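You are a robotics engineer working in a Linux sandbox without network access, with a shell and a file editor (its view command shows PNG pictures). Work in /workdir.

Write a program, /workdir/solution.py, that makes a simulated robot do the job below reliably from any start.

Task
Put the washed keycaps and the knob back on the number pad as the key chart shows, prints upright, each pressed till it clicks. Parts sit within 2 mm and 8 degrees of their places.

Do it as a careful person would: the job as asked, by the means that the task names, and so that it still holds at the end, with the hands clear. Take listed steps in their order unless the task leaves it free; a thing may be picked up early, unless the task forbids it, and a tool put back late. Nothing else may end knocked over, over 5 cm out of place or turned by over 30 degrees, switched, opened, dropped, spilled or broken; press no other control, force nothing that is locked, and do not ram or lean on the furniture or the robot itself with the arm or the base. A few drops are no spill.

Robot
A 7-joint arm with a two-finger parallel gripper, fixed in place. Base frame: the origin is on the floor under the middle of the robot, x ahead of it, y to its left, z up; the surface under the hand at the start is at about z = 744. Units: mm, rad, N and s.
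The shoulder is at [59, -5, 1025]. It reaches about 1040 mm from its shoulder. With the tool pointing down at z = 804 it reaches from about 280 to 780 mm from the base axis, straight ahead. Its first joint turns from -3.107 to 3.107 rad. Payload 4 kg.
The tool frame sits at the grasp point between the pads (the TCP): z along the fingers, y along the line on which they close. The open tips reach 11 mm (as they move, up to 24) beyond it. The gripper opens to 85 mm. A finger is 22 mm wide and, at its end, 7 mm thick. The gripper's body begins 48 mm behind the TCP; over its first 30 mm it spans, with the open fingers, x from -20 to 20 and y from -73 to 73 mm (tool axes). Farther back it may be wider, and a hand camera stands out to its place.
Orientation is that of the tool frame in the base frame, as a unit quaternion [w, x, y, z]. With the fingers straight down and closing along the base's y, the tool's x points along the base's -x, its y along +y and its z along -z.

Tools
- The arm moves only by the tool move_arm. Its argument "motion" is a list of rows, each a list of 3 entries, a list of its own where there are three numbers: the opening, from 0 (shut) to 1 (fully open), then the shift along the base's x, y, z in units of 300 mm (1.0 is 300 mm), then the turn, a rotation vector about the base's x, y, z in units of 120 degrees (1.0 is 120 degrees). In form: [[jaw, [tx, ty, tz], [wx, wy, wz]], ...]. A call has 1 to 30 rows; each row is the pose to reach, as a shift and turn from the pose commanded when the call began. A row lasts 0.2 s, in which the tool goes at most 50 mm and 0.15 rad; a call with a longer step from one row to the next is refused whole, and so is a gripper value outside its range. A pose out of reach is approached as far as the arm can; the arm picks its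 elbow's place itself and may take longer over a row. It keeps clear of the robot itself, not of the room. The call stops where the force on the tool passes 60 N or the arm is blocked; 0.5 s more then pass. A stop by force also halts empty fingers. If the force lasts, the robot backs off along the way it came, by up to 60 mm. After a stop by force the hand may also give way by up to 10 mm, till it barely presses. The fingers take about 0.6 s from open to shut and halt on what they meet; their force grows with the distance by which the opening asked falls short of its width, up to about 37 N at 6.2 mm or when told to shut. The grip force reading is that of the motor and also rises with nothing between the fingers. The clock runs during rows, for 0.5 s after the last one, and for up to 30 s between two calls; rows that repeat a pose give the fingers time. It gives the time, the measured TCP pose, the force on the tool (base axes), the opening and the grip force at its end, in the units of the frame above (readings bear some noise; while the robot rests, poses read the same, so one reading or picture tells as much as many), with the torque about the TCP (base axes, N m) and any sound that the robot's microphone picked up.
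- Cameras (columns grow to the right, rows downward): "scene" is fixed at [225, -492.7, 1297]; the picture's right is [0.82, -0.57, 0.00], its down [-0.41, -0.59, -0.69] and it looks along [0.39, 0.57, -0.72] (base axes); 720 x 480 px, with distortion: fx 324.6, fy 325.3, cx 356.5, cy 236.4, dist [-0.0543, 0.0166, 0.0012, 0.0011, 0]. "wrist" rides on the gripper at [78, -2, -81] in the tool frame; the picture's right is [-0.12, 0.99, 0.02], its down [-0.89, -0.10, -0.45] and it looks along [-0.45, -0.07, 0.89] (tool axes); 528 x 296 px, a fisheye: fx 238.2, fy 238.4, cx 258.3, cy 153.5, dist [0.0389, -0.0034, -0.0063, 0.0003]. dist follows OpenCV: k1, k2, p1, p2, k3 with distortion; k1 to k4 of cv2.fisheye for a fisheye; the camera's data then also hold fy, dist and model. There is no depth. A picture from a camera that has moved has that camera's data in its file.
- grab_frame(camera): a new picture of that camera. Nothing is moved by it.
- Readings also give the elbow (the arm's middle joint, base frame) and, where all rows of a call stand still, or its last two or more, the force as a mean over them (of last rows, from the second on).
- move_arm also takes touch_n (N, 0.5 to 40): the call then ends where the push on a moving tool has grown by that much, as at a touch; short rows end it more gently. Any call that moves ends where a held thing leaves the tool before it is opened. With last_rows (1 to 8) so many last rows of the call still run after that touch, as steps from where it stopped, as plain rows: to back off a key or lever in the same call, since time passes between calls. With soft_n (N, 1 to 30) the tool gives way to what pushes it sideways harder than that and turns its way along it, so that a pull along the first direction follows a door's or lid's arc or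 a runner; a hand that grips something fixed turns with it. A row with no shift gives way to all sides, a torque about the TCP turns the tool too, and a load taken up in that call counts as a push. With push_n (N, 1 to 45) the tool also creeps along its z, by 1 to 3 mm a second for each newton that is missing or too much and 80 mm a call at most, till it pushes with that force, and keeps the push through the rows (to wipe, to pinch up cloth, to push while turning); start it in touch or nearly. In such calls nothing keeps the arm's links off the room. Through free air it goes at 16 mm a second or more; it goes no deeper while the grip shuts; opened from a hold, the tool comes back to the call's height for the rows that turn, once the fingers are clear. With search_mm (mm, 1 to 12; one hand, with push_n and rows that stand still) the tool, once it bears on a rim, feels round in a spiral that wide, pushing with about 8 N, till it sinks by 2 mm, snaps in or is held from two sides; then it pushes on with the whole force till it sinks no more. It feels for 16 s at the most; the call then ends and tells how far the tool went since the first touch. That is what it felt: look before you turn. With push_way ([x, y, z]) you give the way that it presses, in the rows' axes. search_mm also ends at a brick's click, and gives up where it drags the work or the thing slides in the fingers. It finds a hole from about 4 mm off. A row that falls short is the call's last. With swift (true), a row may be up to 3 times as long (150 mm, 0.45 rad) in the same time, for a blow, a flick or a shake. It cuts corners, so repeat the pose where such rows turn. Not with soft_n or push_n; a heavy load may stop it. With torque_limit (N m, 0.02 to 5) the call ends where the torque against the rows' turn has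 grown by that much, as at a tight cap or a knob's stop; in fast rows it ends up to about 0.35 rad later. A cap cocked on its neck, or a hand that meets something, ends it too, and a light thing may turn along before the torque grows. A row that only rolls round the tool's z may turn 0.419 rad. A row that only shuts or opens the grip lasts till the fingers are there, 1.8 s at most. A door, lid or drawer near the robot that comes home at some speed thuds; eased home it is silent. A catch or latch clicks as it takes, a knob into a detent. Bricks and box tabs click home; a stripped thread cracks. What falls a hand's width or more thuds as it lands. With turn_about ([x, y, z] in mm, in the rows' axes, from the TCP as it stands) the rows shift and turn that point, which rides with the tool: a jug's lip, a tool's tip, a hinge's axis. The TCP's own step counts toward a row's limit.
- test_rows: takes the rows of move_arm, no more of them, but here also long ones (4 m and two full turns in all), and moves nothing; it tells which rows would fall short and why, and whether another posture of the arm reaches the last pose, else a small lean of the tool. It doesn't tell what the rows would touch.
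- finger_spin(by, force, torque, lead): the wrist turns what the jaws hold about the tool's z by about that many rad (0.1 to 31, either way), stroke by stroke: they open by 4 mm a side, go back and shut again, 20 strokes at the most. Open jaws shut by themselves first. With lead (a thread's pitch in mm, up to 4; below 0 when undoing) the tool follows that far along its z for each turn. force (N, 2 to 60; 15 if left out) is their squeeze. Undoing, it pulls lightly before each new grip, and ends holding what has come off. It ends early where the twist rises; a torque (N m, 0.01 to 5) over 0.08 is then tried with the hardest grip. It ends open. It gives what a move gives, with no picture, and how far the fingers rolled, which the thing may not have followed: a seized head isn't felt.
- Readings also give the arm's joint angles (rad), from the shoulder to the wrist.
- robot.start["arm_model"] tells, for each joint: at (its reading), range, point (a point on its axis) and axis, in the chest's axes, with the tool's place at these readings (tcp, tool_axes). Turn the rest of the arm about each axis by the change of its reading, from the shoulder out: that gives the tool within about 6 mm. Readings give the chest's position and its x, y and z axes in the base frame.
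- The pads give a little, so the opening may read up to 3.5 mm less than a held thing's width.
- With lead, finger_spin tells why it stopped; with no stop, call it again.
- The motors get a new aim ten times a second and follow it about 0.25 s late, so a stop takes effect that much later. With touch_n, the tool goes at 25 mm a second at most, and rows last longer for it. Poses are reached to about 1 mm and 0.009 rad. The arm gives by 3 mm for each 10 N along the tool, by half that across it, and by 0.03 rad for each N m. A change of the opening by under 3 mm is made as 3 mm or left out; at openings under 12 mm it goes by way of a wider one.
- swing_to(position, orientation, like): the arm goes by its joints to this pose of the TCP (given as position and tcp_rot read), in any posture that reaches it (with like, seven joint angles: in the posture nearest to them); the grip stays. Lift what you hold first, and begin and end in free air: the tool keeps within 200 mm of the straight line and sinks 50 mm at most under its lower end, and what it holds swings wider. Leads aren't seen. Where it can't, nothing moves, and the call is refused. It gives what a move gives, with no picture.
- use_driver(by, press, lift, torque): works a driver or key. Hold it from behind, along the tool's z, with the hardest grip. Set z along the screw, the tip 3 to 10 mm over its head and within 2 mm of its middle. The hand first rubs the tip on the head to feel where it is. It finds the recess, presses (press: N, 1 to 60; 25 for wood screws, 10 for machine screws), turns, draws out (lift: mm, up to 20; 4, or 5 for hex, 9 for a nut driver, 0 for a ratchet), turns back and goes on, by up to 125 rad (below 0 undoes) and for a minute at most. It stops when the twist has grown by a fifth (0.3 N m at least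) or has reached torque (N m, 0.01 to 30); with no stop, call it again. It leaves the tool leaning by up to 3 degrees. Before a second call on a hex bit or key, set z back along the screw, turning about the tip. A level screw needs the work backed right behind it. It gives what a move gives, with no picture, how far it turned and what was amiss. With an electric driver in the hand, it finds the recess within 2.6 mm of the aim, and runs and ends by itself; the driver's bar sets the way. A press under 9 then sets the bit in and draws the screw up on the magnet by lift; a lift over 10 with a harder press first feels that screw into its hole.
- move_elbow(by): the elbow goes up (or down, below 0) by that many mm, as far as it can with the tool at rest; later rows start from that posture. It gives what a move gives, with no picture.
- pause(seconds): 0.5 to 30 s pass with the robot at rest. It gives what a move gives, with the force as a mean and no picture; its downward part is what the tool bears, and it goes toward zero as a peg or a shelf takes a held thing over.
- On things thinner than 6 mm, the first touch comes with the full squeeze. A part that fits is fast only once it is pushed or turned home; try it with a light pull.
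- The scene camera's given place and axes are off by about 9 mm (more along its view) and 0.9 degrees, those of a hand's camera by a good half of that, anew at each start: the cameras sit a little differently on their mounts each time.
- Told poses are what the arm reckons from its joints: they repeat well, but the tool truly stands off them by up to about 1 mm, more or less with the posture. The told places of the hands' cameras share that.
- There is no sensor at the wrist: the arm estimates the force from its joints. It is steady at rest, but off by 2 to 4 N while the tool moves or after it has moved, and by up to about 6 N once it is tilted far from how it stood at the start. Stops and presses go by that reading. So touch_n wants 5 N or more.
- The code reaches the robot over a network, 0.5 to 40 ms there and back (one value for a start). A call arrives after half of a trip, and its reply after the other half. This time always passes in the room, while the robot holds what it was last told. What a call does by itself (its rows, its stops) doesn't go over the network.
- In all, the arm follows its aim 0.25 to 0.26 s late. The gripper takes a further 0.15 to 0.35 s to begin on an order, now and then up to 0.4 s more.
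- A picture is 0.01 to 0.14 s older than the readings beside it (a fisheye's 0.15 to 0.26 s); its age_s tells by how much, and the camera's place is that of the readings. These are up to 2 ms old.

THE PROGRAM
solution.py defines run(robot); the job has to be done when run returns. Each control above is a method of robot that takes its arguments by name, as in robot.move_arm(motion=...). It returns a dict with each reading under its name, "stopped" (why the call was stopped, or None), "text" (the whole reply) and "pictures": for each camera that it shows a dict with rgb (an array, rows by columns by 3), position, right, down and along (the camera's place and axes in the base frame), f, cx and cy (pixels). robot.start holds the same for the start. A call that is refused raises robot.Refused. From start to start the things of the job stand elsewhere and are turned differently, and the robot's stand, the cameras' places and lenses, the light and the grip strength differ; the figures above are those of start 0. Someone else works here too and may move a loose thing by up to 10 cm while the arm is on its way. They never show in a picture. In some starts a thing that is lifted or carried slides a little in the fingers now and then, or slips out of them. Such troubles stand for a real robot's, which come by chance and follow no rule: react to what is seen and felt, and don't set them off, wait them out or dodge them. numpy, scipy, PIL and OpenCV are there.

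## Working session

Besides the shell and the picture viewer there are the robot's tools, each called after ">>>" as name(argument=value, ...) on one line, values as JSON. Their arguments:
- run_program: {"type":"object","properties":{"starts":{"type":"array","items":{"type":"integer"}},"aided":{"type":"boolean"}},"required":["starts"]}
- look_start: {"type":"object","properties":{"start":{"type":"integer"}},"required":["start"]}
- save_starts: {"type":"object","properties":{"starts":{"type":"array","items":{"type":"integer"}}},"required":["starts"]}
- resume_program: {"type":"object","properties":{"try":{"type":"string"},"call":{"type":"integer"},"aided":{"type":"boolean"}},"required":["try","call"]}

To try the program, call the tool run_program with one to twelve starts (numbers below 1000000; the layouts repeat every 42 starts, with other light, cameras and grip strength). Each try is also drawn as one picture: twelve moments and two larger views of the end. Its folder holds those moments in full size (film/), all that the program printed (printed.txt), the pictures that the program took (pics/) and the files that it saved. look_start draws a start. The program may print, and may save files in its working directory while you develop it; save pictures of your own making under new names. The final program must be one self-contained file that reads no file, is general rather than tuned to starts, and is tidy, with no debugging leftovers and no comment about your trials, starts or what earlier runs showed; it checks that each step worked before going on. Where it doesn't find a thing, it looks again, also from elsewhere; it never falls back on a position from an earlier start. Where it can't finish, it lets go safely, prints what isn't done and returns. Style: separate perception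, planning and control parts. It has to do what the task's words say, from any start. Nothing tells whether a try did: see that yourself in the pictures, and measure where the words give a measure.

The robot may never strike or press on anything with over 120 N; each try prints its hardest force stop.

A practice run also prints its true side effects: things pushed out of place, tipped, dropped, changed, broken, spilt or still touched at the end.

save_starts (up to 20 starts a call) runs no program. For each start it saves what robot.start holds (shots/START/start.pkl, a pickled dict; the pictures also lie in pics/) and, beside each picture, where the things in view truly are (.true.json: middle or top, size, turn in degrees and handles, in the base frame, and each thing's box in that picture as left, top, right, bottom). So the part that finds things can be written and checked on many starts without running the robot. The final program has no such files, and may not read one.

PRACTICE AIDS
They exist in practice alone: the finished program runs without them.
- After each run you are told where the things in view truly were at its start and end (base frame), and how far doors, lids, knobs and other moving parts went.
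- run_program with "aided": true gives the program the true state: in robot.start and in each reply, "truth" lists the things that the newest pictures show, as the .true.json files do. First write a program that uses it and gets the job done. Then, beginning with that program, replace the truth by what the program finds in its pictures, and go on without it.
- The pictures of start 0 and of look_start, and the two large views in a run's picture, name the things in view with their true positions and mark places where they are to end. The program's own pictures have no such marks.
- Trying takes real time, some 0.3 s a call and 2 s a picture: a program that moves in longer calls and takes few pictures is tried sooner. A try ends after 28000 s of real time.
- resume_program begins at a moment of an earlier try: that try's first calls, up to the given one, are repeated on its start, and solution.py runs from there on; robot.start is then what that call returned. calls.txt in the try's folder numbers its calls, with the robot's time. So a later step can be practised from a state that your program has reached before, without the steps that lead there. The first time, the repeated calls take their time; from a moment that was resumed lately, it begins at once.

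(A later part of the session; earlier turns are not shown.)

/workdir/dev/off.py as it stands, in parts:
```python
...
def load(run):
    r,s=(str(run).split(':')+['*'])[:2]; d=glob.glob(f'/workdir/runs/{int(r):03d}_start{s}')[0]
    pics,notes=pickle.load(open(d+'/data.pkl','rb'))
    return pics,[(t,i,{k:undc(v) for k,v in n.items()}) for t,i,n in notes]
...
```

```bash
cd /workdir && ls runs/026_start1008/pics | tail -8; ls runs/026_start1008/film; cat runs/026_start1008/pics/$(ls runs/026_start1008/pics | grep json | tail -1); sed -n 1330,1730p solution.py
```

```text
463_wrist.json
463_wrist.png
471_wrist.json
471_wrist.png
480_wrist.json
480_wrist.png
490_wrist.json
490_wrist.png
00_0s.png
01_27s.png
02_63s.png
03_89s.png
04_133s.png
05_166s.png
06_231s.png
07_289s.png
08_405s.png
09_506s.png
10_659s.png
11_702s.png
{"position": [705.4, -68.7, 930.9], "right": [0.9953, 0.0964, 0.013], "down": [0.0851, -0.9281, 0.3627], "along": [0.047, -0.3598, -0.9319], "f": 238.5, "cx": 277.7, "cy": 143.0, "fy": 238.8, "dist": [0.0095, -0.0035, -0.0029, 0.0004], "model": "fisheye", "age_s": 0.164}
    def locate_pad(self):
        roll = np.copysign(np.pi / 2, self.arm.angles[6])
        for place in self.pad_searches():
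            bearing = self.model.bearing(place)
            distance = min(level_distance(place, self.model.shoulder), 640)
            above = self.model.shoulder + distance * way(bearing) - 20 * way(bearing + roll)
            self.arm.get_ready(bearing, roll)
            self.arm.glide(Pose.of(at_height(above, ROUGH_TABLE_Z + 120), bearing + roll), 33, FULL_GAP, rest=2)
            view = self.arm.look()
            self.scene.pad = find_pad(view, ROUGH_TABLE_Z)
            if self.pad is not None and self.calibrate_camera(view, roll):
                return
            self.scene.pad = None
        raise GiveUp("the number pad wasn't found")

    def calibrate_camera(self, first_view, roll):
        """Look at the stems from all sides and solve for the pad and the camera's mount."""
        middle = self.pad.world(STEM_Z * UP)
        bearing = self.model.bearing(middle)
        self.pad_views = [first_view] + [
            self.arm.look_at(middle, bearing + share * roll, height=height, lean=lean * DEG, pixel=pixel)
            for share, height, lean, pixel in self.PAD_VIEWS]
        solved = calibrate(self.pad_views, self.pad)
        if solved is not None:
            self.scene.pad, self.arm.mount = solved
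        return solved is not None

    def touch_mat(self, near):
        """Feel how much higher the mat is than it was seen; None if the fingers meet it far from there."""
        arm, spot = self.arm, self.planner.free_spot(near, self.scene.loose)
        pose = Pose.of(spot, self.model.bearing(spot) + arm.side * np.pi / 2)
        arm.travel(pose.moved(10 * UP), gap=0)
        for depth in (-2, 3, 7):
            arm.glide(pose.moved(-depth * UP), 2.5, rest=2, free=False)
            if arm.pose.tip[2] > arm.aim.tip[2] + 1.5:
                break
        error = arm.pose.tip[2] + drawn_back(0) - spot[2]
        return error if abs(error) < 5.5 else None

    def level_by_touch(self):
        """Settle the mat's height, and with it how far along the tool the camera sits."""
        for x in (0, 90, -90):
            error = self.touch_mat(self.pad.world([x, -90, 0]))
            solved = error is not None and calibrate(self.pad_views, self.pad, self.pad.origin[2] + error)
            if solved:
                self.scene.pad, self.arm.mount = solved
                self.scene.loose = [part.moved(error * UP) for part in self.scene.loose]
                return
        raise GiveUp("the mat isn't at the height at which it was seen")

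    def along_mat(self, flip=False):
        """The heading along the mat that is nearer to the hand's, or the other one."""
        return self.pad.yaw + np.pi * ((self.arm.side > 0) != flip)

    def look_over_pad(self, flip=False):
        view = self.arm.look_at(self.pad.world([0, 10, STEM_Z]), self.along_mat(flip), gap=0, height=75, pixel=(0, 82))
        return PadView(view, self.arm.aim, self.pad)

    def review_pad(self):
        """Look at the pad as in the overview, and follow it if it has been shifted."""
        self.arm.travel(self.overview.hand, gap=0)
        now = self.overview.again(self.arm.look())
        if now is None:
            raise GiveUp("the number pad isn't where it was")
        if abs(now.pad.stems() - self.pad.stems()).max() > 1.4:
            self.scene.pad = now.pad
        return now

    def check_seated(self):
        """Look at the seated parts, from both sides if need be; one that doesn't sit right is missing again."""
        doubtful = self.scene.seated
        for flip in (False, True):
            if doubtful:
                view = self.look_over_pad(flip).view
                doubtful = [name for name in doubtful if not seen_on_seat(view, home_pose(self.pad, name))]
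        self.scene.seated = [name for name in self.scene.seated if name not in doubtful]

    # ---- the loose parts ----

    def parts_in(self, view, middle, radius, sought=None):
        """The upright parts that a view shows on the mat.  Any other blob stands vaguely for the part sought."""
        parts = []
        for blob in find_blobs(view, self.pad, middle, radius + 40):
            if level_distance(blob.mean(0), middle) < radius:
                found = [part for part in parts_of(view, blob, self.pad) if part.name not in self.scene.seated]
                parts += found
                if sought and len(rest := unexplained(view, blob, found)) > 120:
                    parts.append(vague_part(sought, view, rest, self.pad.origin[2], self.pad.scale))
        return parts

    def survey(self, sought=None, flip=False):
        """Look over the whole mat and list the loose parts."""
        heading, near_end = self.along_mat(flip), np.copysign(1, self.pad.local(self.arm.aim.tip)[0])
        sightings = []
        for x in (280, 190, 100, 0, -100, -190, -280):
            view = self.arm.look_at(self.pad.world([near_end * x, 0, 0]), heading, FULL_GAP, height=85, pixel=(0, 88))
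            parts = self.parts_in(view, view.place, 190, sought)
            sightings += [(np.linalg.norm(part.top - view.place), part) for part in parts]
        self.scene.loose = []
        self.scene.remember(*(part for _, part in sorted(sightings, key=lambda sighting: -sighting[0])))

    def search_pad(self, name):
        """Look for a part around the pad, and on it, by what has changed there."""
        now = self.review_pad()
        self.scene.remember(*self.parts_in(now.view, self.pad.origin, 130, name))
        changes = find_changes(self.overview, now)
        for blob in [blob for blob in changes if self.pad.beside_case(blob.mean(0)) < 5][:1]:
            self.scene.remember(vague_part(name, now.view, blob, self.scene.floor_z(blob.mean(0)), self.pad.scale))

    def suspect_misread(self, name):
        """Let the parts whose reading is in doubt, or that were read twice, stand for the one sought."""
        names = [part.name for part in self.scene.loose]
        self.scene.loose = [part if part.sure and names.count(part.name) == 1 else replace(part, name=name, vague=True)
                            for part in self.scene.loose]

    def close_views(self, rough):
        """Views of a part from straight above, and then from either side."""
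        move = None if rough.vague or rough.tilt > 0.1 else self.planner.homeward_move(rough, self.arm.aim)
        heading = move.grip.pose(rough).heading if move else self.model.bearing(rough.top)
        height = rough.top[2] - self.pad.origin[2] + 15
        for pixel in ((0, 55), (-100, 75), (100, 75)):
            yield self.arm.look_at(rough.middle, heading, gap=30, height=height, pixel=pixel)

    def inspect_on_pad(self, rough):
        """Look closely at a cap that was stood on others.  None if it isn't there."""
        for view in self.close_views(rough):
            part = track_cap(view, rough, 4.5)
            if part is not None:
                return part
        return None

    def inspect_on_mat(self, rough):
        """Look closely at a part, from more sides while its print is in doubt or unseen.  None if it isn't there."""
        views, sightings = [], []
        for view in self.close_views(rough):
            views.append(view)
            for part in self.parts_in(view, rough.middle, 45, rough.name):
                if level_distance(part.middle, rough.middle) < 14:
                    sightings.append(part)
                elif part.sure:
                    self.scene.remember(part)
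            if any(part.sure for part in sightings):
                return max(sightings, key=lambda part: part.sure)
        if not sightings:
            self.scene.remember(*self.parts_in(views[0], rough.middle, 130))
            self.scene.remember(*self.parts_in(views[0], rough.middle, 45, rough.name))
            return None
        part = weigh_sightings(views, sightings, rough.name, self.pad)
        if part and part.name == rough.name == KNOB and part.axes[:2, 2] @ rough.axes[:2, 2] < -0.5:
            # On its side the knob looks the same either way round; it still points the way it was laid down.
            part = part.resting(at_height(part.middle, self.pad.origin[2]), turn_z(np.pi) @ part.axes)
        return part

    def find(self, name):
        """Look for a part where it was last seen, then everywhere.  None if it isn't found."""
        scene = self.scene
        searches = [self.search_pad, self.survey, self.suspect_misread, partial(self.survey, flip=True)]
        for _ in range(self.LOOKS_A_PART):
            while searches and all(part.name != name for part in scene.loose):
                scene.astray = True
                searches.pop(0)(name)
            rough = min((part for part in scene.loose if part.name == name), default=None,
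                        key=lambda part: 0 if part.sure else 1 + level_distance(part.top, self.pad.origin))
            if rough is None:
                break
            if scene.on_pad(rough):
                part = rough if rough.vague else self.inspect_on_pad(rough)
            else:
                part = self.inspect_on_mat(rough)
            scene.forget(rough)
            if part is not None:
                scene.forget(part)
                scene.loose.insert(0, part)
                if part.name == name:
                    if part.sure:
                        scene.loose = [other for other in scene.loose if not (other.vague and scene.on_pad(other))]
                    return part
        return None


class Fitter:
    """Takes the parts to their stems and presses them home."""
    PRESS_FORCES = (14.0, 22.0, 29.0, 36.0, 43.0)
    MOVES_A_PART = 12

    def __init__(self, scout):
        self.scout = scout
        self.arm = scout.arm
        self.planner = scout.planner
        self.scene = scout.scene
        self.grip = None  # on the part in the fingers
        self.first_force = 0

    @property
    def pad(self):
        return self.scene.pad

    @property
    def holding(self):
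        return self.grip is not None and self.grip.fits(self.arm.gap) and self.arm.gap > self.arm.asked_gap + 0.5

    def hand_pose(self, grip, part):
        return self.scene.as_felt(grip.pose(part)) if self.scene.on_pad(part) else grip.pose(part)

    def take(self, part, grip):
        """Grip a part.  False, with the hand open and lifted, if the fingers don't close on it as they should."""
        arm, pose = self.arm, self.hand_pose(grip, part)
        arm.travel(pose.moved(20 * UP), grip.opening)
        went = arm.glide(pose, 7, rest=1)
        short = arm.pose.tip[2] - pose.tip[2]
        if went and short < (7.0 if part.vague else 1.5):
            if short > 1.5:
                arm.glide(pose.moved(short * UP), 7)
            arm.set_gap(0 if part.vague else grip.width - SQUEEZE)
            if grip.fits(arm.gap):
                top = arm.pose.local(pose.world(grip.held.top)) * [1, 0, 1]
                self.grip = Grip(replace(grip.held, top=top), arm.gap, grip.cover)
                return True
            arm.set_gap(grip.opening)
        arm.glide(arm.aim.moved(20 * UP), 7)
        return False

    def carry(self, end):
        """Take the held part to a little over a pose.  False if it is lost on the way."""
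        arm, grip = self.arm, self.grip
        over = grip.pose(end).moved((13 if end.name == KNOB else 8) * UP)
        for _ in range(2):
            arrived = arm.follow(self.planner.laden_route(arm.aim, over), rest=3)
            if not arrived:
                arm.follow([arm.aim], rest=2)
            if not self.holding:
                self.grip, self.scene.astray = None, True
                arm.glide(self.planner.raised(arm.aim), 15)
                return False
            if arrived:
                return True
        raise GiveUp("the arm can't carry a part to its place")

    def lower(self, pose, deepest=5):
        """Lower the held part to about this pose of the hand till it bears, and tell how far over the pose that is."""
        for depth in range(1, deepest + 1, 2):
            went = self.arm.glide(pose.moved(-depth * UP), 2.5, rest=2, free=False)
            over = self.arm.pose.tip[2] - pose.tip[2]
            if over + depth > 0.45 or not went:
                break
        return over

    def let_go(self):
        """Take the load off a part that bears, open the fingers and draw them up."""
        arm = self.arm
        eased = arm.aim.at_height(arm.pose.tip[2] - 0.3)
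        if eased.tip[2] > arm.aim.tip[2] + 0.5:
            arm.glide(eased, 2.5, free=False)
        arm.set_gap(self.grip.opening if self.grip.held.vague else self.grip.width + RELEASE_GAP)
        self.grip = None
        arm.glide(eased.moved(14 * UP), 6)

    def onto_rest(self, end):
        """Lower the held part to where it is to wait.  False if something lies there; that is noted as doubtful."""
        free = self.lower(self.grip.pose(end)) < 7 or end.vague
        self.scene.remember(end if free else replace(end, misfit=1.0))
        return free

    def onto_stem(self, end):
        """Lower the held part onto its stem, feeling about if it bears on the stem's top.  False if it stays off it."""
        arm, pose = self.arm, self.hand_pose(self.grip, end)
        proud = end.top[2] - home_pose(self.pad, end.name, CLICK_TRAVEL).top[2]
        deepest = 1 if proud > 1 else 5  # fingers on a cap's top edge are just over its neighbours
        for offset in ((0, 0, 0), (1.2, 0, 0), (-1.2, 0, 0), (0, 1.0, 0), (0, -1.0, 0)):
            trial = pose.moved(pose.axes @ offset)
            if any(offset):
                arm.follow([place.at_height(arm.pose.tip[2] + 2.5) for place in (arm.aim, trial, trial)], free=False)
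            over = self.lower(trial, deepest) + proud - self.grip.sunk(arm.gap)
            if -2.5 < over < max(1.9, proud + 0.8) or not self.holding:
                return True
            if not 0 < over < 6:
                break
        return False

    def put_back(self, part):
        if self.carry(part):
            self.onto_rest(part)
            self.let_go()

    def transfer(self, move):
        """Make a move.  True if the part may now be on its stem, because it was put there or was lost on the way."""
        part = move.part
        if not self.take(part, move.grip):
            self.scene.missed(part, move.grip.pose(part))
            return False
        self.scene.taken(part)
        if not self.carry(move.end):
            return True
        placed = self.onto_stem(move.end) if move.seats else self.onto_rest(move.end)
        if placed:
            self.let_go()
        else:
            self.put_back(part)
        return move.seats

    def feel_top(self, pose):
        """Rest the shut fingers lightly on what lies at about this pose, and tell how far over the pose that is."""
        self.arm.glide(pose.moved(-2.5 * UP), 3, rest=2, free=False)
        return self.arm.pose.tip[2] + drawn_back(0) - pose.tip[2]

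    def square_up(self, part, touch):
        """Rest the fingers on a part and turn it straight under them; tell how far over this pose they then are."""
        askew = wrap(part.yaw - self.pad.yaw)
        first = touch.moved(twist=askew * UP) if abs(askew) > 2 * DEG else touch
        self.arm.travel(first.moved(8 * UP), gap=0)
        if first is not touch:
            self.feel_top(first)
        return self.feel_top(touch)

    def press(self, part, clicks):
        """Push straight down on a part with the shut fingers, harder step by step, till there is one more click."""
        arm = self.arm
        touch = self.planner.press_pose(home_pose(self.pad, part.name, CLICK_TRAVEL).top, arm.aim)
        over, angles = self.square_up(part, touch), arm.angles
        if -2.1 < over < 1.2:
            for step in range(self.first_force, len(self.PRESS_FORCES)):
                lead = arm.model.give(angles, touch.tip, -self.PRESS_FORCES[step] * UP)
                arm.glide(touch.moved((over - 0.8) * UP).moved(*lead), 5, rest=2, free=False)
                if arm.clicks > clicks:
                    self.first_force = max(step - 1, 0)
                    break
            over = self.feel_top(touch)
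        arm.glide(touch.moved(8 * UP), 8)
        home = arm.clicks > clicks and over < 0.3
        if home:
            self.scene.rises.append((over + CLICK_TRAVEL, touch.heading))
        return home

    def finish(self, name, clicks):
        """Press a part home if it is seen on its stem.  `clicks` is how many had been heard before it got there."""
        for _ in range(2):
            overview = self.scout.look_over_pad()
            seen = seen_on_seat(overview.view, home_pose(self.pad, name, CLICK_TRAVEL))
            if seen is None:
                break
            if self.press(seen, clicks):
                self.scout.overview = overview
                self.scene.seat(name)
                return
            self.first_force = 0
        self.scene.astray = True
        self.scout.review_pad()

    def install(self, name):
        """Move a part on till it sits on its stem, and press it home.  One that has gone astray may be there too."""
        for _ in range(self.MOVES_A_PART):
            self.arm.keep_plain_posture()
            part, clicks = self.scout.find(name), self.arm.clicks
            move = part and self.planner.next_move(part, self.arm.aim)
            if move is None or self.transfer(move):
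                self.finish(name, clicks)
            if move is None or name in self.scene.seated:
                return

    def put_down(self):
        """Stand a part that is still in the fingers on whatever lies under it."""
        if self.holding:
            hand, held = self.arm.pose, self.grip.held
            spot = hand.world(held.middle)
            self.onto_rest(held.resting(at_height(spot, self.scene.floor_z(spot)), hand.axes @ held.axes))
            self.let_go()

    def withdraw(self):
        """Leave the work with an empty hand."""
        self.put_down()
        self.arm.get_ready(self.arm.model.bearing(self.arm.aim.tip), self.arm.model.roll(self.arm.aim))

    def work(self):
        scout = self.scout
        scout.locate_pad()
        scout.survey()
        scout.level_by_touch()
        scout.overview = scout.look_over_pad()
        for _ in range(2):
            self.scene.failed_grabs = []
            for name in self.scene.missing:
                self.install(name)
            scout.check_seated()
            if not self.scene.missing:
                break


def run(robot):
    scene = Scene()
    camera = View(robot.start["pictures"]["wrist"]).in_axes_of(Pose.read(robot.start))
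    fitter = Fitter(Scout(Arm(robot, Planner(scene, ArmModel(robot.start), camera))))
    for stage in (fitter.work, fitter.withdraw):
        try:
            stage()
        except (GiveUp, robot.Refused) as trouble:
            print(f"Stopped: {trouble}")
    if scene.missing:
        print("Not on the pad:", ", ".join(scene.missing))
    else:
        print("All keycaps and the knob have clicked home.")
```

```bash
cd /workdir && export OMP_NUM_THREADS=1 && cat > dev/lastpics.py <<'E'
import sys,glob,json,cv2,numpy as np
run=sys.argv[1]
ims=[]
for d in sorted(glob.glob(f'runs/{run}_start*')):
    f=sorted(glob.glob(d+'/pics/*_wrist.png'),key=lambda p:int(p.split('/')[-1].split('_')[0]))[-1]
    j=json.load(open(f[:-4]+'.json')); im=cv2.imread(f)
    cx,cy=int(j['cx']),int(j['cy'])
    big=cv2.copyMakeBorder(im,100,100,100,100,cv2.BORDER_CONSTANT)
    c=big[100+82-90:100+82+90,100+cx-75:100+cx+75]
    c=cv2.resize(c,None,fx=3.4,fy=3.4,interpolation=cv2.INTER_CUBIC)
    cv2.putText(c,d.split('start')[1],(5,20),0,.7,(0,255,255),2)
    ims.append(c)
for k in range(0,len(ims),6):
    s=ims[k:k+6]
    while len(s)<6: s.append(np.zeros_like(s[0]))
    cv2.imwrite(f'out/last_{k//6}.png',np.vstack([np.hstack(s[:3]),np.hstack(s[3:])]))
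E
python3 dev/lastpics.py 026
```

```text
(no output)
```

View /workdir/out/last_0.png

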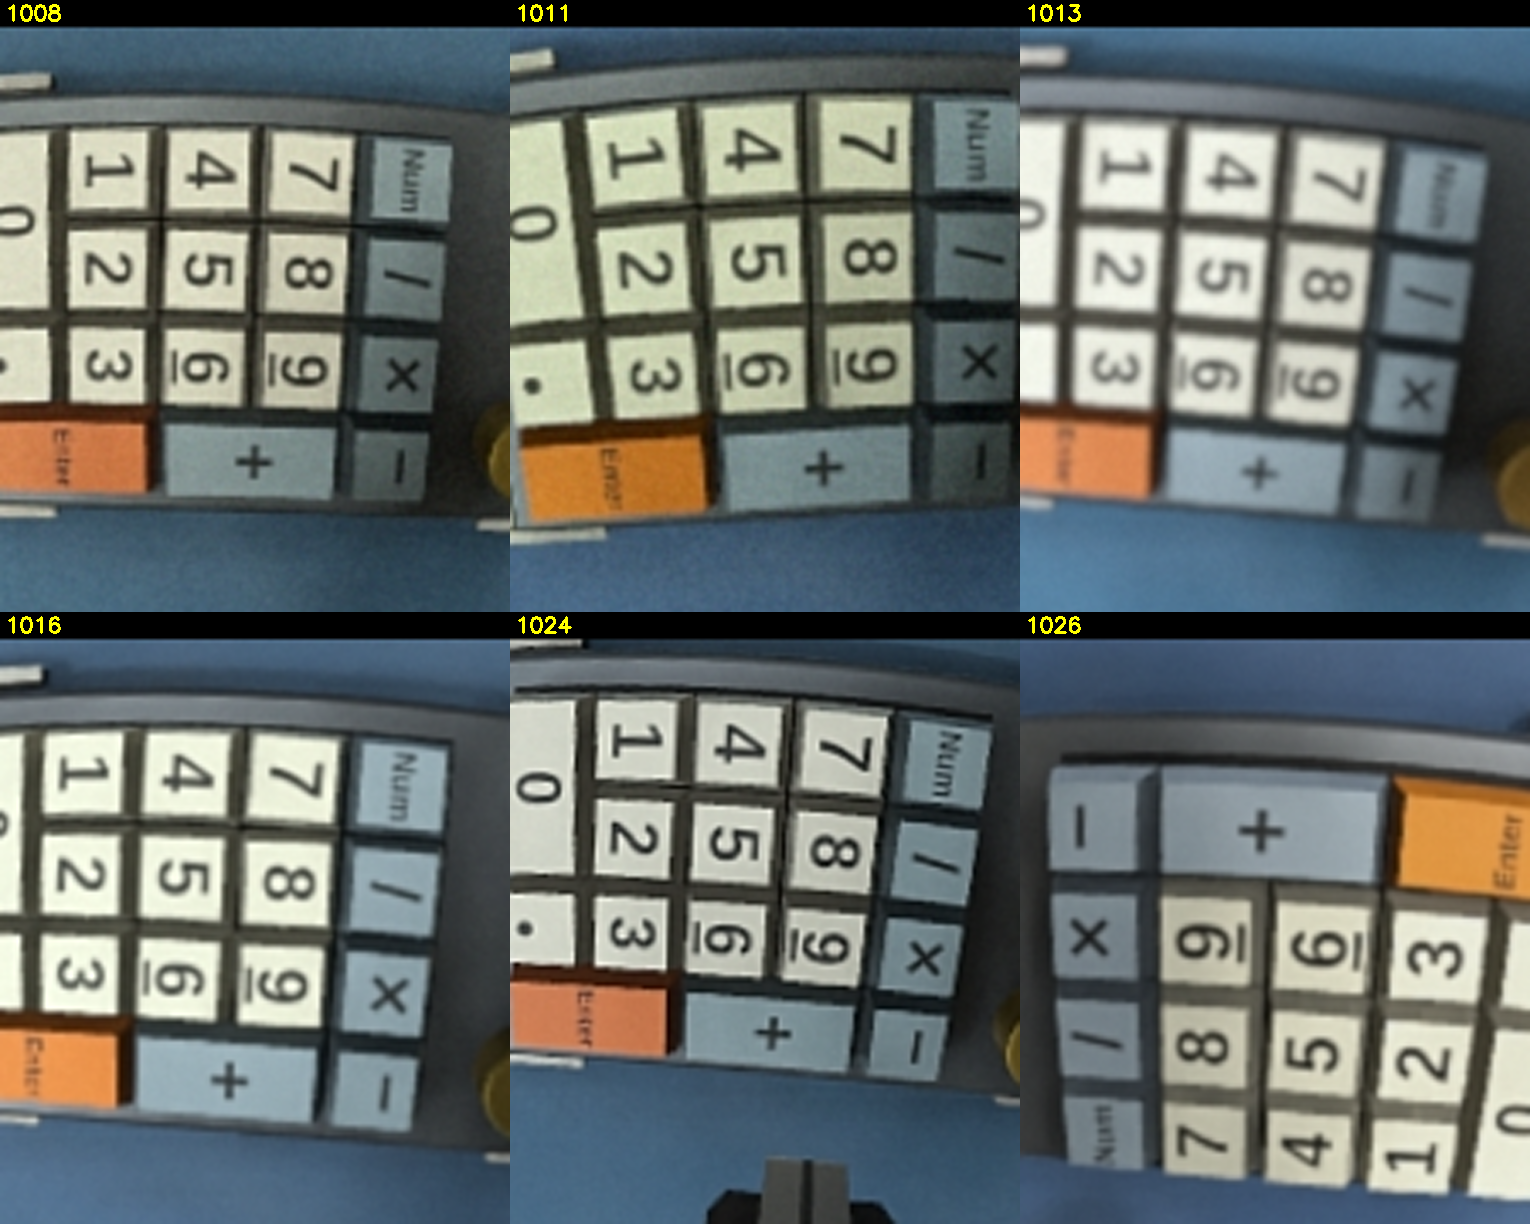

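View /workdir/out/last_1.png

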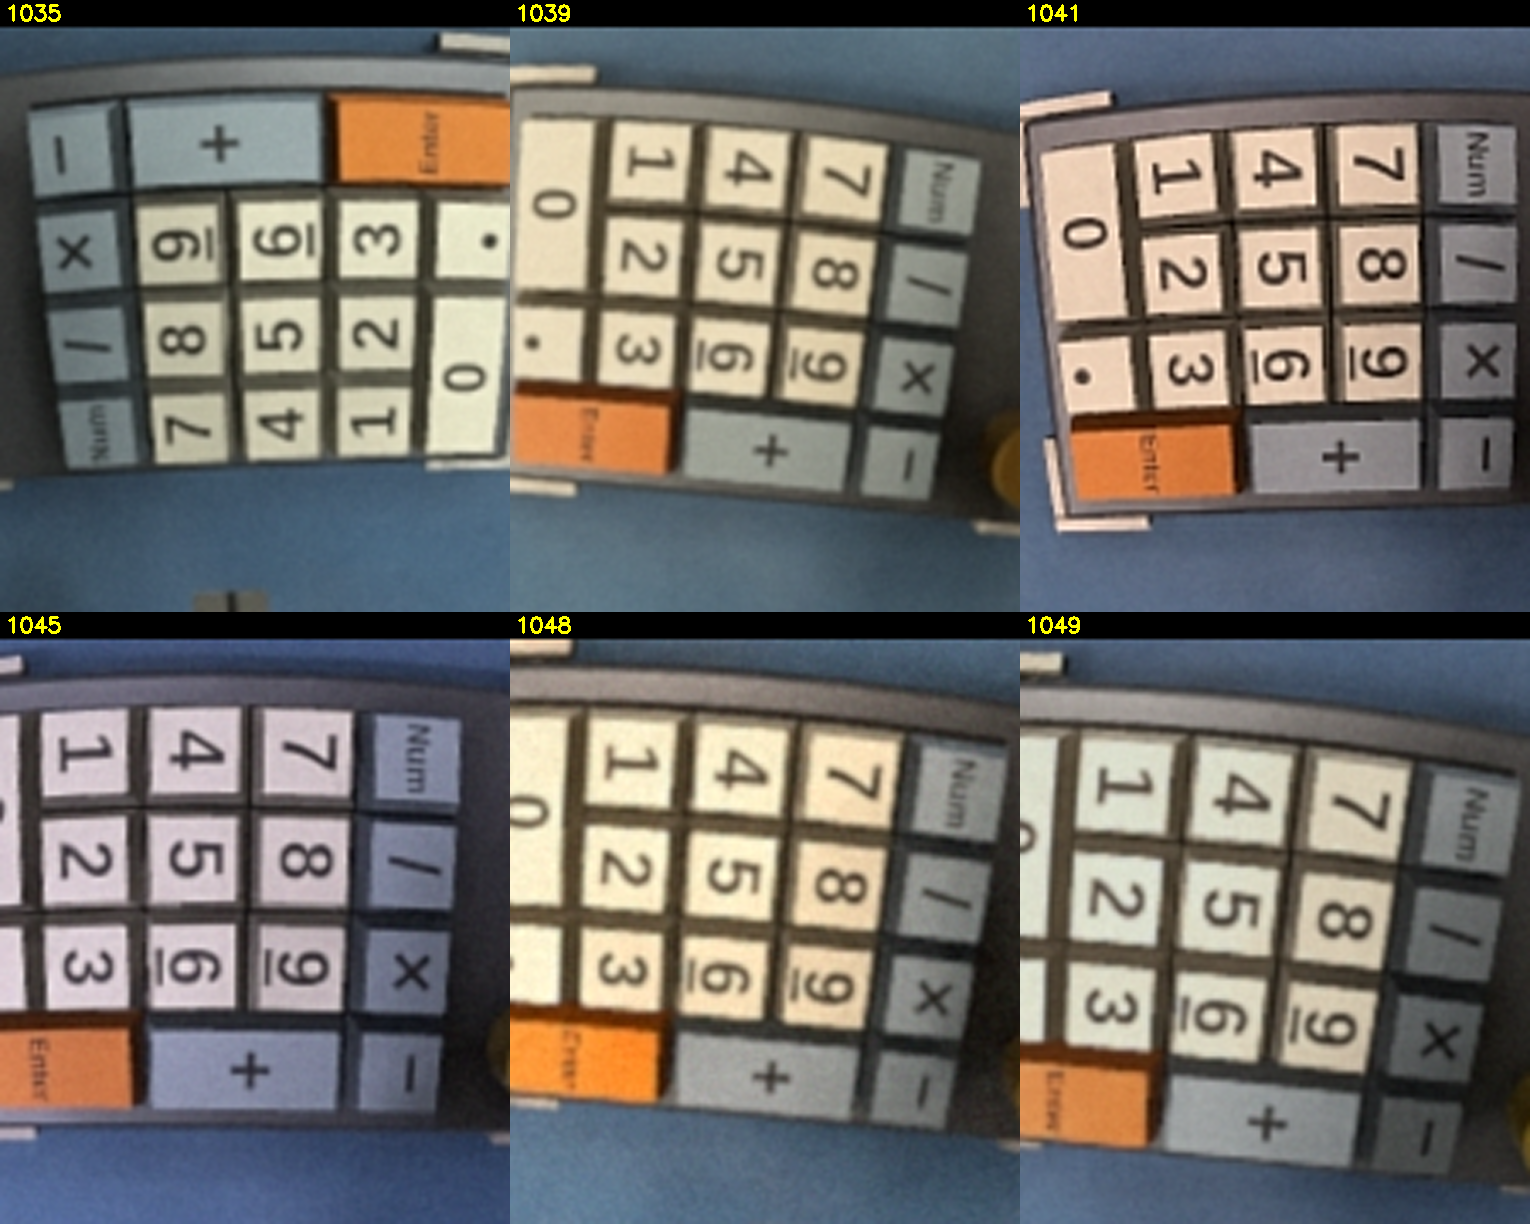

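```bash
cd /workdir && export OMP_NUM_THREADS=1 && cat > dev/lastpics.py <<'E'
import sys,glob,json,cv2,numpy as np
run=sys.argv[1]
ims=[]
for d in sorted(glob.glob(f'runs/{run}_start*')):
    f=sorted(glob.glob(d+'/pics/*_wrist.png'),key=lambda p:int(p.split('/')[-1].split('_')[0]))[-1]
    j=json.load(open(f[:-4]+'.json')); im=cv2.imread(f)
    cx=int(j['cx'])
    c=im[0:170,cx-125:cx+125]
    c=cv2.resize(c,None,fx=2.1,fy=2.1,interpolation=cv2.INTER_CUBIC)
    cv2.putText(c,d.split('start')[1],(5,20),0,.7,(0,255,255),2)
    ims.append(c)
while len(ims)%3: ims.append(np.zeros_like(ims[0]))
cv2.imwrite('out/last_all.png',np.vstack([np.hstack(ims[k:k+3]) for k in range(0,len(ims),3)]))
E
python3 dev/lastpics.py 026
cat > dev/strip.py <<'E'
import sys,glob,json,cv2,numpy as np
d=sys.argv[1]; a=int(sys.argv[2]); b=int(sys.argv[3]); nc=int(sys.argv[4]) if len(sys.argv)>4 else 7
fs=sorted(glob.glob(d+'/pics/*_wrist.png'),key=lambda p:int(p.split('/')[-1].split('_')[0]))[a:b]
ims=[]
for f in fs:
    j=json.load(open(f[:-4]+'.json')); im=cv2.imread(f); cx=int(j['cx'])
    c=im[0:170,cx-130:cx+130].copy()
    z=1750/nc/260
    c=cv2.resize(c,None,fx=z,fy=z,interpolation=cv2.INTER_CUBIC)
    cv2.putText(c,f.split('/')[-1][:3],(3,14),0,.5,(0,255,255),1)
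    ims.append(c)
while len(ims)%nc: ims.append(np.zeros_like(ims[0]))
cv2.imwrite('out/strip.png',np.vstack([np.hstack(ims[k:k+nc]) for k in range(0,len(ims),nc)]))
E
python3 dev/strip.py runs/026_start1045 16 101 8
```

```text
(no output)
```

View /workdir/out/last_all.png

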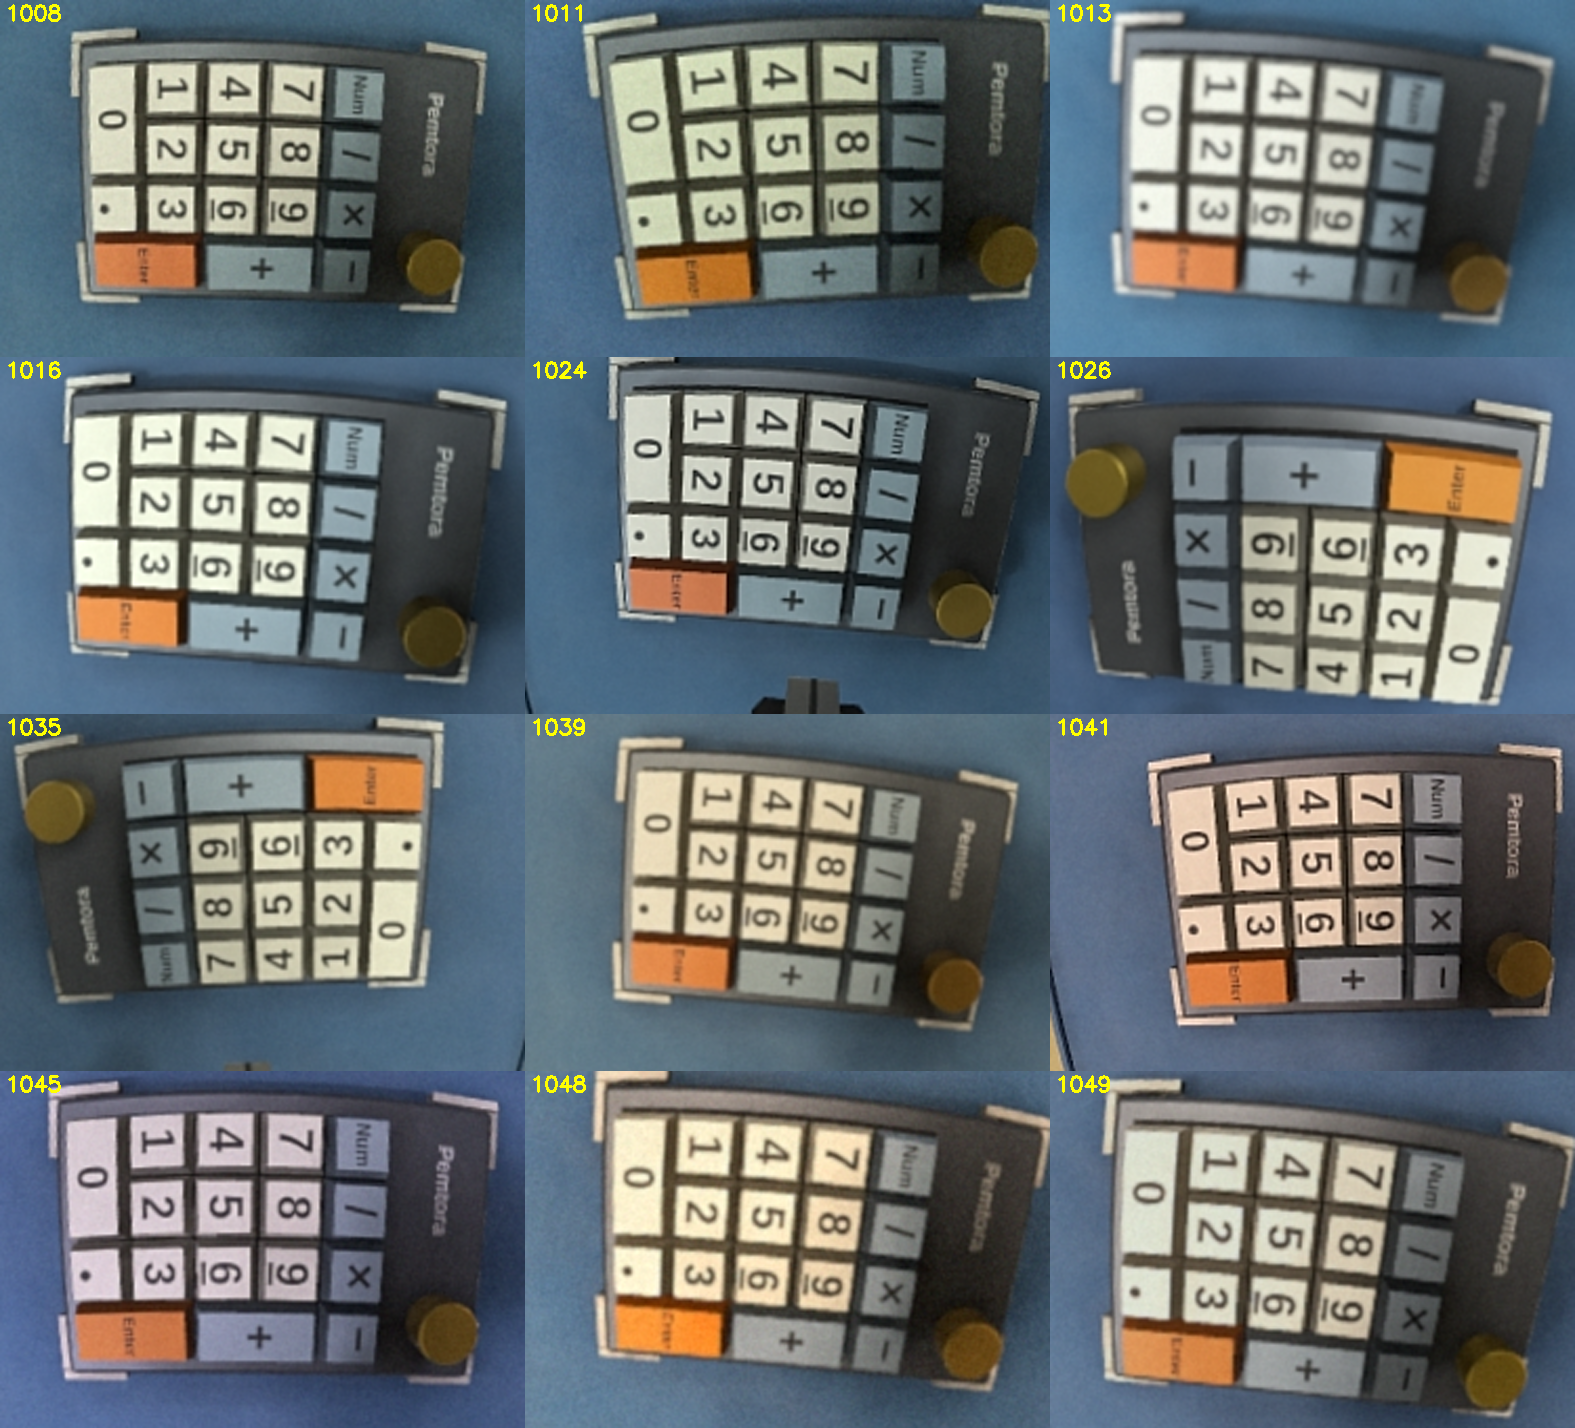

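View /workdir/out/strip.png

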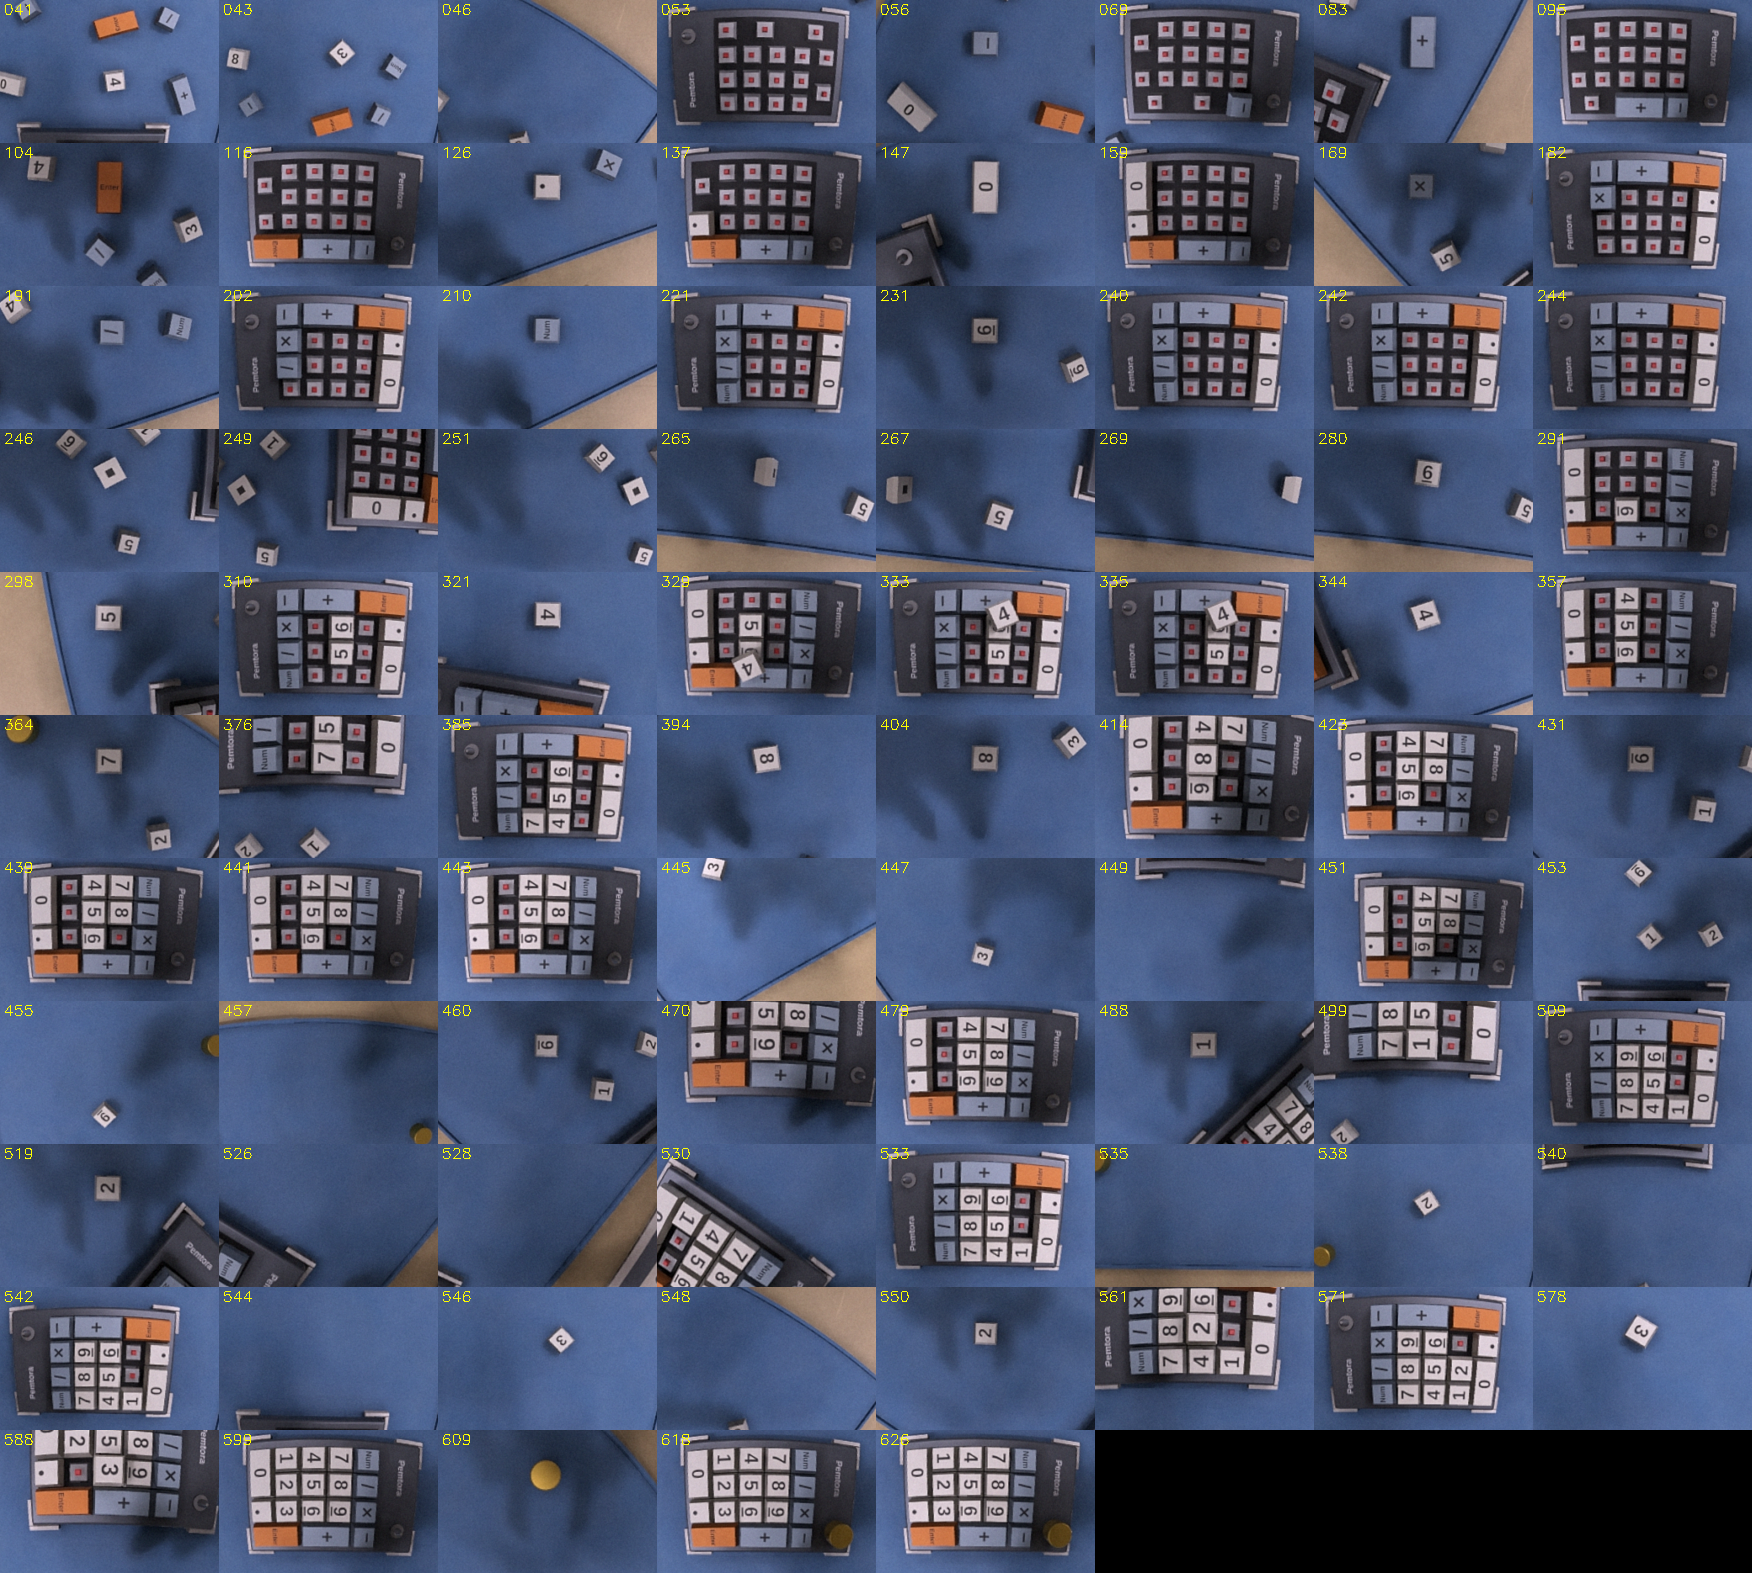

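```bash
cd /workdir && export OMP_NUM_THREADS=1 && for s in 1008 1011 1013 1016 1024 1026 1035 1039 1041 1045 1048 1049; do echo $s $(ls runs/026_start$s/pics/*_wrist.png | wc -l); done; for s in 1016 1024 1035 1049; do python3 dev/strip.py runs/026_start$s 18 101 9; cp out/strip.png out/strip_$s.png; done
```

```text
1008 65
1011 64
1013 64
1016 77
1024 74
1026 64
1035 74
1039 64
1041 67
1045 101
1048 65
1049 79
```

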